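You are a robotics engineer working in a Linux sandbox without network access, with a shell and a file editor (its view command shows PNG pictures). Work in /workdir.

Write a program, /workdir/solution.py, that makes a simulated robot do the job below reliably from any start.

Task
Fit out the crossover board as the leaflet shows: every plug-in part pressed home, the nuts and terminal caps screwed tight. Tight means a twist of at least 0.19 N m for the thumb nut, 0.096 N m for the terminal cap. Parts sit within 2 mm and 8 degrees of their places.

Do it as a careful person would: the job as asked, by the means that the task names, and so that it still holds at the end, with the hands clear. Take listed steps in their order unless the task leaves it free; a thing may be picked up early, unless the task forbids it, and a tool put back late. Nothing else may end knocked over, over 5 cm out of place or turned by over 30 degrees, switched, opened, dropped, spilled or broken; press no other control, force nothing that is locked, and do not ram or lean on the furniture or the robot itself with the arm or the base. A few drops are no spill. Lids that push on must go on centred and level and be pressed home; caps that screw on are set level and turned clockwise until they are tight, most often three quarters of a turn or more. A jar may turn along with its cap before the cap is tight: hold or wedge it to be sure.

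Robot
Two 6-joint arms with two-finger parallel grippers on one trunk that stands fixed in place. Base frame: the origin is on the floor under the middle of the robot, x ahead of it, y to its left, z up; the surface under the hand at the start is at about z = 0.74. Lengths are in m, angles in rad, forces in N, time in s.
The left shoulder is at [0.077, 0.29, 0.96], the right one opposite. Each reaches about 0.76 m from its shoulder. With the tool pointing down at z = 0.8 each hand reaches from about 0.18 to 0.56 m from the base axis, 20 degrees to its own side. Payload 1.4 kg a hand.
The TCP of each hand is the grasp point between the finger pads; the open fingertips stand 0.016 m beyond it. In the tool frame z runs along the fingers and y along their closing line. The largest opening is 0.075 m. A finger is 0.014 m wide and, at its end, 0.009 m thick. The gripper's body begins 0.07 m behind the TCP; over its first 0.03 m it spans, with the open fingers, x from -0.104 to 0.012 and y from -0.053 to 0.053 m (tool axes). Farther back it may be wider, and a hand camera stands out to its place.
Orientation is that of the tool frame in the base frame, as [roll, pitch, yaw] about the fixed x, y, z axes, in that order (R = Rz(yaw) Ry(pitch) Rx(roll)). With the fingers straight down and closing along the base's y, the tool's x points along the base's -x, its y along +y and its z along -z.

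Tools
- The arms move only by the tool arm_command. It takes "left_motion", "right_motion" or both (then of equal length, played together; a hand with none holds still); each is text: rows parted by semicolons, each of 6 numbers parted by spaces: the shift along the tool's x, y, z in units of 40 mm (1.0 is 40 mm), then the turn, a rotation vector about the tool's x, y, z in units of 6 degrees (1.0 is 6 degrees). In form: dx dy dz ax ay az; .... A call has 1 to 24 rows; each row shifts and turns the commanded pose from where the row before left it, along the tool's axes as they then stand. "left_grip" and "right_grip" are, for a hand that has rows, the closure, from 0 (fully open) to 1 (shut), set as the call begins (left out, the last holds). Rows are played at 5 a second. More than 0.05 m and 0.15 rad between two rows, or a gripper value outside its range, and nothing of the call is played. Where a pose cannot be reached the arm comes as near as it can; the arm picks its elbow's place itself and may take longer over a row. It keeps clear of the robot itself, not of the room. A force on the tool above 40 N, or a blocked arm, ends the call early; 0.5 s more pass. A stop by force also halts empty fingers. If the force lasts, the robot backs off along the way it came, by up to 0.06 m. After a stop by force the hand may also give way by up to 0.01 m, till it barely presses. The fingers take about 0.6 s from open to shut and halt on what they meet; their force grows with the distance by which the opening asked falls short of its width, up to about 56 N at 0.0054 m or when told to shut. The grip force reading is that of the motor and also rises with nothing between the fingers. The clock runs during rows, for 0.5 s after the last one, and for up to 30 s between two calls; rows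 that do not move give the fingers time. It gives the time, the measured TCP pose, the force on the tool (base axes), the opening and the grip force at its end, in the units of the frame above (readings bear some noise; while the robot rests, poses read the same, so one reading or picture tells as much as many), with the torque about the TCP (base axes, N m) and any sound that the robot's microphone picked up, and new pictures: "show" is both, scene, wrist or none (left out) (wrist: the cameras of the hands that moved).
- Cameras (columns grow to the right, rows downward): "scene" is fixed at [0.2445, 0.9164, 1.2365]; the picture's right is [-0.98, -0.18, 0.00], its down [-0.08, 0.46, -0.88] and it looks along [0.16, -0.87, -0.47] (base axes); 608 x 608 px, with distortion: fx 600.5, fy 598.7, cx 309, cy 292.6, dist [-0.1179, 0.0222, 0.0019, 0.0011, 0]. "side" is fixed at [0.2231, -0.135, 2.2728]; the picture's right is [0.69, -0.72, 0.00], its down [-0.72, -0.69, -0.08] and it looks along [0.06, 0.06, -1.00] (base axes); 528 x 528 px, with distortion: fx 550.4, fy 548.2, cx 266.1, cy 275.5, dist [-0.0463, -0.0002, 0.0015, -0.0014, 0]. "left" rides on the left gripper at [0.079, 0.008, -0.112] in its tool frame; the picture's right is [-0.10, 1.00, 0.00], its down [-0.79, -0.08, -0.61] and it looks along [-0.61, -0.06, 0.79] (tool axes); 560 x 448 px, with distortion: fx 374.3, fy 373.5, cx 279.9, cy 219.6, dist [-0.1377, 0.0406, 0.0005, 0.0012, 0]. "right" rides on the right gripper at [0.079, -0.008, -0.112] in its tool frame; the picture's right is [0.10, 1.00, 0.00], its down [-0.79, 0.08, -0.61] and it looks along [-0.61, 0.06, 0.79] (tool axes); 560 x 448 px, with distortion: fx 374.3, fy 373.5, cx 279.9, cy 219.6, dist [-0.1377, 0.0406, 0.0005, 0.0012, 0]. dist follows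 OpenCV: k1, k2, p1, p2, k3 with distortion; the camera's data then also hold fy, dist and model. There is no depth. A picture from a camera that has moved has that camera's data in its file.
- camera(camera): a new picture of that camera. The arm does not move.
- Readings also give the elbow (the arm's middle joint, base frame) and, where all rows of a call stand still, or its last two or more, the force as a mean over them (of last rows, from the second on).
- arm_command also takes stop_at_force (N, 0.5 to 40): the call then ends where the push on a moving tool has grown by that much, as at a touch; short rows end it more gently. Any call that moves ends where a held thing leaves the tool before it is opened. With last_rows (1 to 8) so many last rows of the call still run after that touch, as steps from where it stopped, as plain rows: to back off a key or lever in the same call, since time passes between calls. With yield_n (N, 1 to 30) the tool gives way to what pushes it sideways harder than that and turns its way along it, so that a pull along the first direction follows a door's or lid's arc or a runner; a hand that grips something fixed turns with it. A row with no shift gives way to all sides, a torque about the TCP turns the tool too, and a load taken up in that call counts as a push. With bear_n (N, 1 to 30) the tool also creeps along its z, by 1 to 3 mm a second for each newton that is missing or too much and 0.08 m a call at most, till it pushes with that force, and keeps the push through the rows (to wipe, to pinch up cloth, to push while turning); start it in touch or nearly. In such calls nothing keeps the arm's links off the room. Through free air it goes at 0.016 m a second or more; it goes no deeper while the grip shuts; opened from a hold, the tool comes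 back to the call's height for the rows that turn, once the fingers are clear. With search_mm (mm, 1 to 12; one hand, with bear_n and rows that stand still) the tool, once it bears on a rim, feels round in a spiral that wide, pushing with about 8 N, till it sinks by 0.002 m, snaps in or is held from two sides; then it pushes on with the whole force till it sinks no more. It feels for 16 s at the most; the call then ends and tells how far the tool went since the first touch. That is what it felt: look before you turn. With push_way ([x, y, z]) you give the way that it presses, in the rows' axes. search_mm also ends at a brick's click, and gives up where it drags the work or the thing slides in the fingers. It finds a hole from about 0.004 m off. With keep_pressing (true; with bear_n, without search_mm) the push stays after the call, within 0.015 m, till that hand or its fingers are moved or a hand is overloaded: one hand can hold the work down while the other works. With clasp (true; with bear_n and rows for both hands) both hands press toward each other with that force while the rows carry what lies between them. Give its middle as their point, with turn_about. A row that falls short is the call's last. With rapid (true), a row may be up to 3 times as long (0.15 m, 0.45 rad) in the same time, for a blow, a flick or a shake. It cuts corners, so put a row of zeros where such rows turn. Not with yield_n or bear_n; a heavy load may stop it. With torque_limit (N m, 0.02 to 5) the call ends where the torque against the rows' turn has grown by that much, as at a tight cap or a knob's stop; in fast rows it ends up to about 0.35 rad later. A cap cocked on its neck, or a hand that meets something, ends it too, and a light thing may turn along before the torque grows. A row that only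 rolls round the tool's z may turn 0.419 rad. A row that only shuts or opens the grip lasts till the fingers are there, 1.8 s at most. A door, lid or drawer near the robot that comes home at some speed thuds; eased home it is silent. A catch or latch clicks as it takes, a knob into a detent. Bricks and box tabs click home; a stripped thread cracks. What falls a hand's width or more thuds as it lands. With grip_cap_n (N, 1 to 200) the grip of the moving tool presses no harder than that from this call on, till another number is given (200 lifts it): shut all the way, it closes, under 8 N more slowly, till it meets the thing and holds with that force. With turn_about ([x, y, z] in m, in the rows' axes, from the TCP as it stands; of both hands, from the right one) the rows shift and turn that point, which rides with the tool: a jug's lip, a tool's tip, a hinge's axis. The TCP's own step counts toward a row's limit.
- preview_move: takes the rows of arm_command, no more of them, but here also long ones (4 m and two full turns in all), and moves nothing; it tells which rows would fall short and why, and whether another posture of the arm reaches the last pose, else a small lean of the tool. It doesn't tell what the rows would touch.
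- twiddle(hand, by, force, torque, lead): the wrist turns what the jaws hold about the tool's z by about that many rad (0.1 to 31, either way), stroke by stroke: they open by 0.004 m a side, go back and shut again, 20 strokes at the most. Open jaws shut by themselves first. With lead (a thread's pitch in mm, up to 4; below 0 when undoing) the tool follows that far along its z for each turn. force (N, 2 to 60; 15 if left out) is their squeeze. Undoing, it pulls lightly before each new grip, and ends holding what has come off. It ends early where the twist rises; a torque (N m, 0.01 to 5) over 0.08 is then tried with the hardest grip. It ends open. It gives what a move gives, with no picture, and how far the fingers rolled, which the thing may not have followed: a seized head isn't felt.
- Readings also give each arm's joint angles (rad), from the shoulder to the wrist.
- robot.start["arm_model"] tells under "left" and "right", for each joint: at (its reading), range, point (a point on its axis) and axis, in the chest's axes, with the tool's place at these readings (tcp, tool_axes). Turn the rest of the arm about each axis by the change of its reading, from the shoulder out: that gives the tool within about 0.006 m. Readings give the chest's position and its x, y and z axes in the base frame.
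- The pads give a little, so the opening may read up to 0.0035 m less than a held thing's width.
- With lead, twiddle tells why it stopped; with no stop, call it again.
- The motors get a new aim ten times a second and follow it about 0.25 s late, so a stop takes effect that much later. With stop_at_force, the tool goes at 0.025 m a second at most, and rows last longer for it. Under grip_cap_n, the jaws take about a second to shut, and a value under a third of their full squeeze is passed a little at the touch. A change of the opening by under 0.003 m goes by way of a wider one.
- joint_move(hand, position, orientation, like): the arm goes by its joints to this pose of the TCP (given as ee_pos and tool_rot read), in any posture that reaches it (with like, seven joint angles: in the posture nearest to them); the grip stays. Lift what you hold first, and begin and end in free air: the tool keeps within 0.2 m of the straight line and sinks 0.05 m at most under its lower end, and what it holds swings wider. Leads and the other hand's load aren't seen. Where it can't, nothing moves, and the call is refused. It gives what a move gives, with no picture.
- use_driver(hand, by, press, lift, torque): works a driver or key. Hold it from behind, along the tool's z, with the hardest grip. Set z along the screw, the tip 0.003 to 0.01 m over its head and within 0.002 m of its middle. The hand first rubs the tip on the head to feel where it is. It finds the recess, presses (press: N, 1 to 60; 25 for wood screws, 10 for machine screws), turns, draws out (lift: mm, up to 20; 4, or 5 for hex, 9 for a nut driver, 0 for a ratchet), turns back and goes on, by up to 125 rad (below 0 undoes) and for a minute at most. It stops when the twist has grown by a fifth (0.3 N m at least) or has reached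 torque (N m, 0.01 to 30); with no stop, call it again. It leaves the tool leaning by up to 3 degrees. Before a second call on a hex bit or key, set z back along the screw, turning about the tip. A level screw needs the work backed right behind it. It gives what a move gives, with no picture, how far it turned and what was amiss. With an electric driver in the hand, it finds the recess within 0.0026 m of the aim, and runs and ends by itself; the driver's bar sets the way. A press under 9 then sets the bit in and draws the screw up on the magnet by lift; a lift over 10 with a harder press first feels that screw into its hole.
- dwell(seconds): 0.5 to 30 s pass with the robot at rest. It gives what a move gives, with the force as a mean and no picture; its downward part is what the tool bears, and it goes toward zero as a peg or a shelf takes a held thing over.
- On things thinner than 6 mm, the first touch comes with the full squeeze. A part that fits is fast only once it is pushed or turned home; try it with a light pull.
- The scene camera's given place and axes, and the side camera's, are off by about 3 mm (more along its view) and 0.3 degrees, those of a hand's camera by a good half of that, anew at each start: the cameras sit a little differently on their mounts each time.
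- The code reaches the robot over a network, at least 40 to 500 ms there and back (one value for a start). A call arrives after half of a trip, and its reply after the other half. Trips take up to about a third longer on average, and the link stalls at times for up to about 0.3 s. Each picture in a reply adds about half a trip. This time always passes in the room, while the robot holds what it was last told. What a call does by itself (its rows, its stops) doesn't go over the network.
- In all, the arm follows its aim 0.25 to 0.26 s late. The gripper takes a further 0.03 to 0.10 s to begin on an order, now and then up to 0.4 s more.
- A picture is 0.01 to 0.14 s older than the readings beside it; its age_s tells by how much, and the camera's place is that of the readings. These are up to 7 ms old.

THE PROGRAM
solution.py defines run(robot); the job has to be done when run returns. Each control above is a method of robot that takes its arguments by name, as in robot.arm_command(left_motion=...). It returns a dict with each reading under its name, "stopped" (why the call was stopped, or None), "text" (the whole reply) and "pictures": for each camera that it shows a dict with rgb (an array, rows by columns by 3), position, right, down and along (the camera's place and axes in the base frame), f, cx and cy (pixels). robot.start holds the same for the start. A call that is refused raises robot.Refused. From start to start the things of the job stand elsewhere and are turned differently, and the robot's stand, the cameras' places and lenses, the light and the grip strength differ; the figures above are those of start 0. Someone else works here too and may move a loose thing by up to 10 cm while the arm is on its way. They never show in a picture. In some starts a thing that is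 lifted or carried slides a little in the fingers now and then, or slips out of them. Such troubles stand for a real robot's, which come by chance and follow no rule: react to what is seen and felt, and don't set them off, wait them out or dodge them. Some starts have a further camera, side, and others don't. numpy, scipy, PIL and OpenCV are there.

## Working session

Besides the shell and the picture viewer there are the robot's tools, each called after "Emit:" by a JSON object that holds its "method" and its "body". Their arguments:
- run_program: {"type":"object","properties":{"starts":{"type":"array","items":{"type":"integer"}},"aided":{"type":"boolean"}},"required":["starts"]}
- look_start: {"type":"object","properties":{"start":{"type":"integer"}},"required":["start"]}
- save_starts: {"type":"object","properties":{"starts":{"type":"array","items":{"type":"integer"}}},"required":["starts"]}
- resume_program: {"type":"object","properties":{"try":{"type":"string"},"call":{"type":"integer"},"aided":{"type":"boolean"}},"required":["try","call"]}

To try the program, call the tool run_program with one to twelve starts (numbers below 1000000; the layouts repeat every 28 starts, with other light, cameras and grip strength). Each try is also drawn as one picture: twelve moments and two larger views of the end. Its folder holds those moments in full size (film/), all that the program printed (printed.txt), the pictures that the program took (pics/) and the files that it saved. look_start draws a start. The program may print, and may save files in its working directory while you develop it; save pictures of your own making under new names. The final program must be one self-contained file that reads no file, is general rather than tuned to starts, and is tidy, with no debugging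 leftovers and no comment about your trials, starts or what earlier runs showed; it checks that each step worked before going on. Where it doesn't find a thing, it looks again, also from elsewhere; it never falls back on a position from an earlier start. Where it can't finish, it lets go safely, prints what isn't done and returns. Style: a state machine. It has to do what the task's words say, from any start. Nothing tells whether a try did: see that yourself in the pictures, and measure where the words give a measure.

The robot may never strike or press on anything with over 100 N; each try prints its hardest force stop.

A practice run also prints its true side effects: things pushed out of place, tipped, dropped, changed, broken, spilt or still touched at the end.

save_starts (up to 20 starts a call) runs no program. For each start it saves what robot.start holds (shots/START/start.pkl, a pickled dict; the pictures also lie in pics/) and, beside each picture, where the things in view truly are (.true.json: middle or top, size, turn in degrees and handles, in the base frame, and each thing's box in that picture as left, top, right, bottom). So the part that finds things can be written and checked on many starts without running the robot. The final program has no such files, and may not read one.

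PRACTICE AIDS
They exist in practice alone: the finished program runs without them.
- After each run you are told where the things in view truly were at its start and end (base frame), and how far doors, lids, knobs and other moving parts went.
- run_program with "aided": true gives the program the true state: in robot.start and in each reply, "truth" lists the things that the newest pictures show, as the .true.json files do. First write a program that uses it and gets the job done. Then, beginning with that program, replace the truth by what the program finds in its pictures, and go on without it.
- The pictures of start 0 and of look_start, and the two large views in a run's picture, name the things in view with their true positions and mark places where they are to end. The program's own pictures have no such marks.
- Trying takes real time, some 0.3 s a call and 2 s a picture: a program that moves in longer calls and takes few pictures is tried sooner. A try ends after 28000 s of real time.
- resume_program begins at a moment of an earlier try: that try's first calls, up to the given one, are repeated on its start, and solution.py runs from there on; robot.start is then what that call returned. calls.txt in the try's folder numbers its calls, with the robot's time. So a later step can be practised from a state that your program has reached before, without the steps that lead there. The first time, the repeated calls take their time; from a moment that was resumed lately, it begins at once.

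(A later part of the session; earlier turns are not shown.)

View /workdir/dev/t.png

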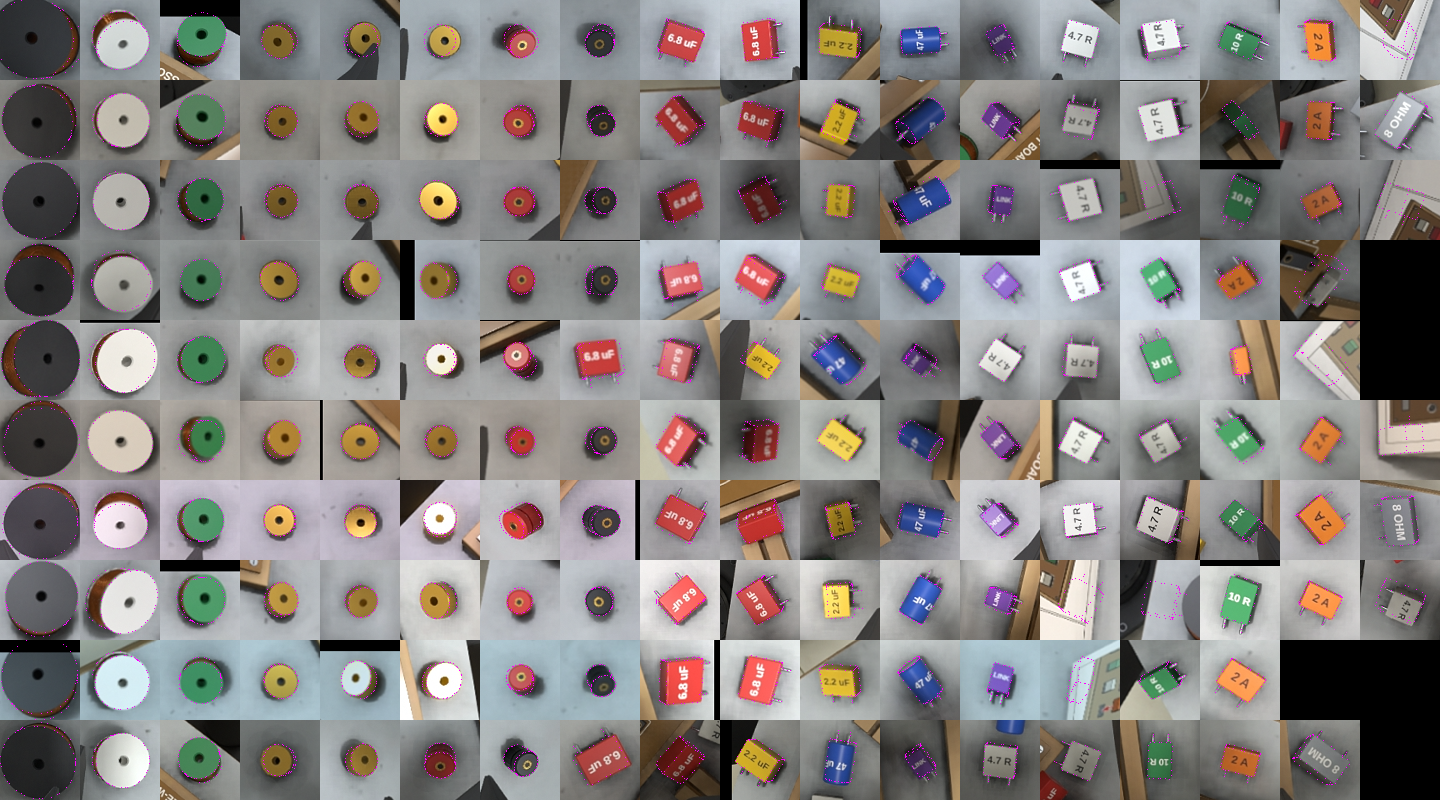

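```bash
cd /workdir; ls; wc -l src/* dev/*.py; cat src/a_geom.py src/b_model.py
```

```text
dev
pics
runs
shots
solution.py
src
start0
   135 src/a_geom.py
   134 src/b_model.py
   280 src/c_view.py
    98 src/d_calib.py
    86 src/e_hand.py
   217 src/f_fit.py
    86 src/f_paint.py
    70 src/g_space.py
   211 src/h_rig.py
   186 src/i_move.py
   289 src/j_grasp.py
   208 src/k_see.py
    63 src/l_work.py
    22 dev/aid.py
    86 dev/ba1.py
    30 dev/base0.py
    79 dev/base1.py
    23 dev/build.py
    19 dev/cam.py
     8 dev/data.py
    64 dev/exp1.py
    22 dev/exp10.py
    34 dev/exp2.py
    33 dev/exp3.py
    29 dev/exp4.py
    58 dev/exp5.py
    39 dev/exp6.py
    38 dev/exp7.py
    62 dev/exp8.py
    60 dev/exp9.py
     9 dev/fake.py
    47 dev/harness.py
    48 dev/kcal.py
    40 dev/kcal2.py
    39 dev/kcal3.py
    17 dev/kin0.py
    26 dev/lag.py
    38 dev/meas.py
    21 dev/meas2.py
    19 dev/mont.py
    17 dev/mos.py
    17 dev/rec.py
    33 dev/replay.py
    25 dev/sdata.py
    27 dev/seq.py
    15 dev/sheet.py
    13 dev/stats.py
    17 dev/t1.py
    16 dev/t10.py
    12 dev/t11.py
    20 dev/t12.py
     9 dev/t13.py
     7 dev/t14.py
    17 dev/t15.py
    25 dev/t16.py
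     9 dev/t17.py
     7 dev/t18.py
    18 dev/t19.py
    34 dev/t2.py
    17 dev/t20.py
     7 dev/t21.py
     9 dev/t22.py
    16 dev/t23.py
    17 dev/t24.py
    17 dev/t3.py
    31 dev/t30.py
    23 dev/t31.py
    10 dev/t32.py
    17 dev/t33.py
    11 dev/t34.py
    18 dev/t35.py
    24 dev/t36.py
    27 dev/t37.py
    19 dev/t38.py
    26 dev/t39.py
     2 dev/t4.py
    20 dev/t5.py
    13 dev/t6.py
    46 dev/t7.py
    15 dev/t8.py
    22 dev/t9.py
    22 dev/t_track.py
    22 dev/vdata.py
  3862 total
import numpy as np
import cv2
from scipy.spatial.transform import Rotation

DEG = np.pi / 180
EX, EY, EZ = np.eye(3)


# ---------------------------------------------------------------- geometry
# Lengths are in mm. Poses are 4 x 4 matrices and may be stacked.

def turn(axis, angle):
    """Rotation about the x (0), y (1) or z (2) axis."""
    angle = np.asarray(angle, float)
    i, j = (axis + 1) % 3, (axis + 2) % 3
    T = np.zeros(angle.shape + (4, 4))
    T[..., axis, axis] = T[..., 3, 3] = 1
    T[..., i, i] = T[..., j, j] = np.cos(angle)
    T[..., j, i] = np.sin(angle)
    T[..., i, j] = -T[..., j, i]
    return T


def shift(v):
    v = np.asarray(v, float)
    T = np.zeros(v.shape[:-1] + (4, 4)) + np.eye(4)
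    T[..., :3, 3] = v
    return T


def twist(v):
    """Pose from a shift (first three) and a rotation vector (last three)."""
    v = np.asarray(v, float)
    T = shift(v[..., :3])
    T[..., :3, :3] = Rotation.from_rotvec(v[..., 3:].reshape(-1, 3)).as_matrix().reshape(v.shape[:-1] + (3, 3))
    return T


def untwist(T):
    turns = Rotation.from_matrix(T[..., :3, :3].reshape(-1, 3, 3)).as_rotvec()
    return np.concatenate([T[..., :3, 3], turns.reshape(T.shape[:-2] + (3,))], -1)


def inv(T):
    out = np.zeros_like(T)
    out[..., :3, :3] = np.swapaxes(T[..., :3, :3], -1, -2)
    out[..., :3, 3] = -np.einsum('...ji,...j->...i', T[..., :3, :3], T[..., :3, 3])
    out[..., 3, 3] = 1
    return out


def apply(T, points):
    return points @ np.swapaxes(T[..., :3, :3], -1, -2) + (T[..., None, :3, 3] if T.ndim > 2 else T[:3, 3])


def frame(x, z, origin):
    """Pose with the given z axis, and its x axis as near to x as can be."""
    z = unit(z)
    y = unit(np.cross(z, x))
    T = shift(origin)
    T[:3, :3] = np.stack([np.cross(y, z), y, z], -1)
    return T


def unit(v):
    v = np.asarray(v, float)
    return v / (norm(v)[..., None] + 1e-12)


def norm(v):
    return np.sqrt(np.sum(np.square(v), -1))


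def wrap(angle, period=2 * np.pi):
    return (angle + period / 2) % period - period / 2


def downward(point, yaw=0.0, tilt=0.0):
    """Tool pose that points down, tilted by tilt towards the heading yaw."""
    return shift(point) @ turn(2, yaw) @ turn(1, np.pi - np.asarray(tilt))


# -------------------------------------------------------------- kinematics
# Joint angles: base, shoulder, elbow, wrist pitch, wrist yaw, roll; alike for both arms.

SHOULDER, UPPER_ARM, FOREARM, FOREARM_BEND, WRIST = 20.0, 264.0, 252.2, 0.2402, 74.0
HAND = np.array([44.0, 0.0, 166.3])
JOINT_LOW = np.array([-2.5, -1.53, 0.36, -1.53, -1.53, -2.05])
JOINT_HIGH = np.array([2.5, 2.05, 3.05, 1.53, 1.53, 2.05])


def arm_points(q):
    """Shoulder, elbow, wrist pitch joint and wrist centre, from the arm's base."""
    pitch = np.stack([q[..., 1], q[..., 1] + q[..., 2] - FOREARM_BEND, q[..., 1:4].sum(-1)], -1)
    links = np.array([UPPER_ARM, FOREARM, WRIST])
    zero = np.zeros(q.shape[:-1] + (1,))
    out = SHOULDER + np.concatenate([zero, np.cumsum(links * np.sin(pitch), -1)], -1)
    up = np.concatenate([zero, np.cumsum(links * np.cos(pitch), -1)], -1)
    return np.stack([out * np.cos(q[..., :1]), out * np.sin(q[..., :1]), up], -1)


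def forward(q):
    T = turn(2, q[..., 0]) @ turn(1, q[..., 1:4].sum(-1)) @ turn(0, q[..., 4]) @ turn(2, q[..., 5])
    T[..., :3, 3] = arm_points(q)[..., 3, :] + T[..., :3, :3] @ HAND
    return T


def inverse(T):
    """Joint angles for a tool pose; beyond reach the elbow's angle falls below its range."""
    centre = T[..., :3, 3] - T[..., :3, :3] @ HAND
    heading = np.arctan2(centre[..., 1], centre[..., 0])
    M = turn(2, -heading) @ T
    pitch = np.arctan2(M[..., 0, 2], M[..., 2, 2]) % (2 * np.pi)
    out = np.hypot(centre[..., 0], centre[..., 1]) - SHOULDER - WRIST * np.sin(pitch)
    up = centre[..., 2] - WRIST * np.cos(pitch)
    cosine = (out ** 2 + up ** 2 - UPPER_ARM ** 2 - FOREARM ** 2) / (2 * UPPER_ARM * FOREARM)
    bend = np.arccos(np.clip(cosine, -1, 1))
    shoulder = np.arctan2(out, up) - np.arctan2(FOREARM * np.sin(bend), UPPER_ARM + FOREARM * np.cos(bend))
    elbow = bend + FOREARM_BEND
    return np.stack([heading, shoulder, elbow - np.maximum(cosine - 1, 0), pitch - shoulder - elbow,
                     -np.arcsin(np.clip(M[..., 1, 2], -1, 1)), np.arctan2(M[..., 1, 0], M[..., 1, 1])], -1)


def joint_room(q):
    """Distance of the nearest joint from the end of its range."""
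    return np.minimum(q - JOINT_LOW, JOINT_HIGH - q).min(-1)


def weight_torques(q):
    """Rough torques (N m) of the arm's own weight."""
    pitch = q[..., 1:4].sum(-1)
    wrist = (0.82 + 0.47 * np.cos(q[..., 4])) * np.sin(pitch)
    elbow = wrist + 4.6 * np.sin(q[..., 1] + q[..., 2] - FOREARM_BEND)
    shoulder = elbow + 7.8 * np.sin(q[..., 1])
    return np.stack([0 * wrist, shoulder, elbow, wrist, 0.47 * np.sin(q[..., 4]) * np.cos(pitch), 0 * wrist], -1)
from a_geom import *
from dataclasses import dataclass


# ------------------------------------------------------------------ the kit
# Board frame: origin in the middle of the printed face, x towards the coils, y towards the rails.

TABLE = -16.0
TABLE_FRONT = -150.0
SOCKET_TOP = 9.0
PIN_LENGTH = 8.0


@dataclass(frozen=True)
class Kind:
    """A sort of part. Its frame lies in the middle of the body: z up when fitted, y along the pins' row."""
    name: str
    size: tuple
    colour: str
    pitch: float = 0.0
    round: bool = False
    torque: float = 0.0
    hub: float = 0.0

    @property
    def half(self):
        return np.array(self.size) / 2

    @property
    def bevel(self):
        return 0.9 if self.pitch or self.torque else 0.3

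    @property
    def flank(self):
        """From which height to which the part has its full width."""
        return self.hub - self.half[2], self.half[2]


LARGE_COIL = Kind('large coil', (56, 56, 26), 'black', round=True)
MEDIUM_COIL = Kind('medium coil', (44, 44, 22), 'white', round=True)
SMALL_COIL = Kind('small coil', (34, 34, 18), 'green', round=True)
NUT = Kind('thumb nut', (26, 26, 13), 'brass', round=True, torque=0.19, hub=4)
RED_CAP = Kind('red terminal cap', (21, 21, 19), 'red', round=True, torque=0.096)
BLACK_CAP = Kind('black terminal cap', (21, 21, 19), 'black', round=True, torque=0.096)
FILM = Kind('film capacitor', (16, 31, 25), 'red', 22.5)
BOX = Kind('box capacitor', (13, 26, 20), 'yellow', 15)
CAN = Kind('can capacitor', (22, 22, 32), 'blue', 10, round=True)
LINK = Kind('link plug', (12, 16, 22), 'purple', 8)
CEMENT = Kind('cement resistor', (12, 26, 26), 'white', 18)
POWER = Kind('power resistor', (12, 20, 30), 'green', 12.5)
FUSE = Kind('tweeter fuse', (10, 29, 20), 'orange', 20)
LOAD = Kind('load plug', (18, 36, 22), 'grey', 26)


@dataclass(frozen=True)
class Place:
    """Where a part belongs: on a seat at (x, y, z), with the top of its stud or socket at mouth."""
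    kind: Kind
    x: float
    y: float
    z: float = SOCKET_TOP
    mouth: float = SOCKET_TOP

    @property
    def pose(self):
        return shift([self.x, self.y, self.z + self.kind.half[2]])

    @property
    def lift(self):
        """How far above its seat the part rests when it misses its stud or socket."""
        return self.mouth - self.z + PIN_LENGTH * bool(self.kind.pitch)


LEAFLET_STEPS = [
    [Place(LARGE_COIL, 55, 105, 0, 36), Place(MEDIUM_COIL, 55, 20, 0, 32), Place(SMALL_COIL, 55, -55, 0, 28)],
    [Place(NUT, 55, 105, 26, 36), Place(NUT, 55, 20, 22, 32), Place(NUT, 55, -55, 18, 28),
     Place(RED_CAP, 62, -124, 12, 21), Place(BLACK_CAP, 4, -124, 12, 21)],
    [Place(FILM, -10, 115), Place(FILM, -10, 15)],
    [Place(BOX, -10, 65), Place(CAN, -10, -35), Place(LINK, -10, -78)],
    [Place(CEMENT, -62, 115), Place(POWER, -62, 65), Place(CEMENT, -62, 15)],
    [Place(FUSE, -62, -40), Place(LOAD, -62, -105)],
]
PLACES = [place for step in LEAFLET_STEPS for place in step]
KINDS = list(dict.fromkeys(place.kind for place in PLACES))
SOCKETS = [place for place in PLACES if place.kind.pitch]
RAIL_X, RAIL_Y, RAIL_WIDTH = (40.0, -50.0), (185.0, 435.0), 32.0


class Solid:
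    """A box, or a cylinder about its z axis."""

    def __init__(self, pose, half, round=False):
        self.pose, self.half, self.round = pose, np.array(half, float), round
        self.centre, self.extent = pose[:3, 3], np.abs(pose[:3, :3]) @ self.half

    def distance(self, points):
        p = np.abs((points - self.pose[:3, 3]) @ self.pose[:3, :3])
        if self.round:
            d = np.stack([np.hypot(p[..., 0], p[..., 1]) - self.half[0], p[..., 2] - self.half[2]], -1)
        else:
            d = p - self.half
        return norm(np.maximum(d, 0)) + np.minimum(d.max(-1), 0)

    def hides(self, eye, points, margin=0.0):
        """Whether the lines of sight from the eye to the points pass through the solid."""
        start = (eye - self.pose[:3, 3]) @ self.pose[:3, :3]
        way = (points - eye) @ self.pose[:3, :3] + 1e-9
        half = self.half + margin
        a, b = (-half - start) / way, (half - start) / way
        near, far = np.minimum(a, b).max(-1), np.maximum(a, b).min(-1)
        if self.round:
            square = np.sum(way[..., :2] ** 2, -1)
            middle = -(way[..., :2] @ start[:2]) / square
            spread = middle ** 2 - (start[:2] @ start[:2] - half[0] ** 2) / square
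            root = np.sqrt(np.maximum(spread, 0))
            near, far = np.maximum(near, middle - root), np.minimum(far, middle + root)
        return (near < far) & (near < 1) & (far > 0)


def block(x, y, z, round=False):
    low, high = np.transpose([x, y, z]).astype(float)
    return Solid(shift((low + high) / 2), (high - low) / 2, round)


def post(x, y, radius, top):
    return block((x - radius, x + radius), (y - radius, y + radius), (0, top), True)


BOARD = [block((-103, 103), (-158, 158), (TABLE, -4)), block((-95, 95), (-150, 150), (TABLE, 0))]
RAILS = [block((x - RAIL_WIDTH / 2, x + RAIL_WIDTH / 2), RAIL_Y, (TABLE, 0)) for x in RAIL_X]
FITTINGS = ([block((s.x - 5, s.x + 5), (s.y - s.kind.pitch / 2 - 4, s.y + s.kind.pitch / 2 + 4), (0, SOCKET_TOP))
             for s in SOCKETS]
            + [post(p.x, p.y, 2.5, p.mouth) for p in PLACES if p.kind.torque]
            + [post(p.x, p.y, 11, p.z) for p in PLACES if p.kind in (RED_CAP, BLACK_CAP)])
```

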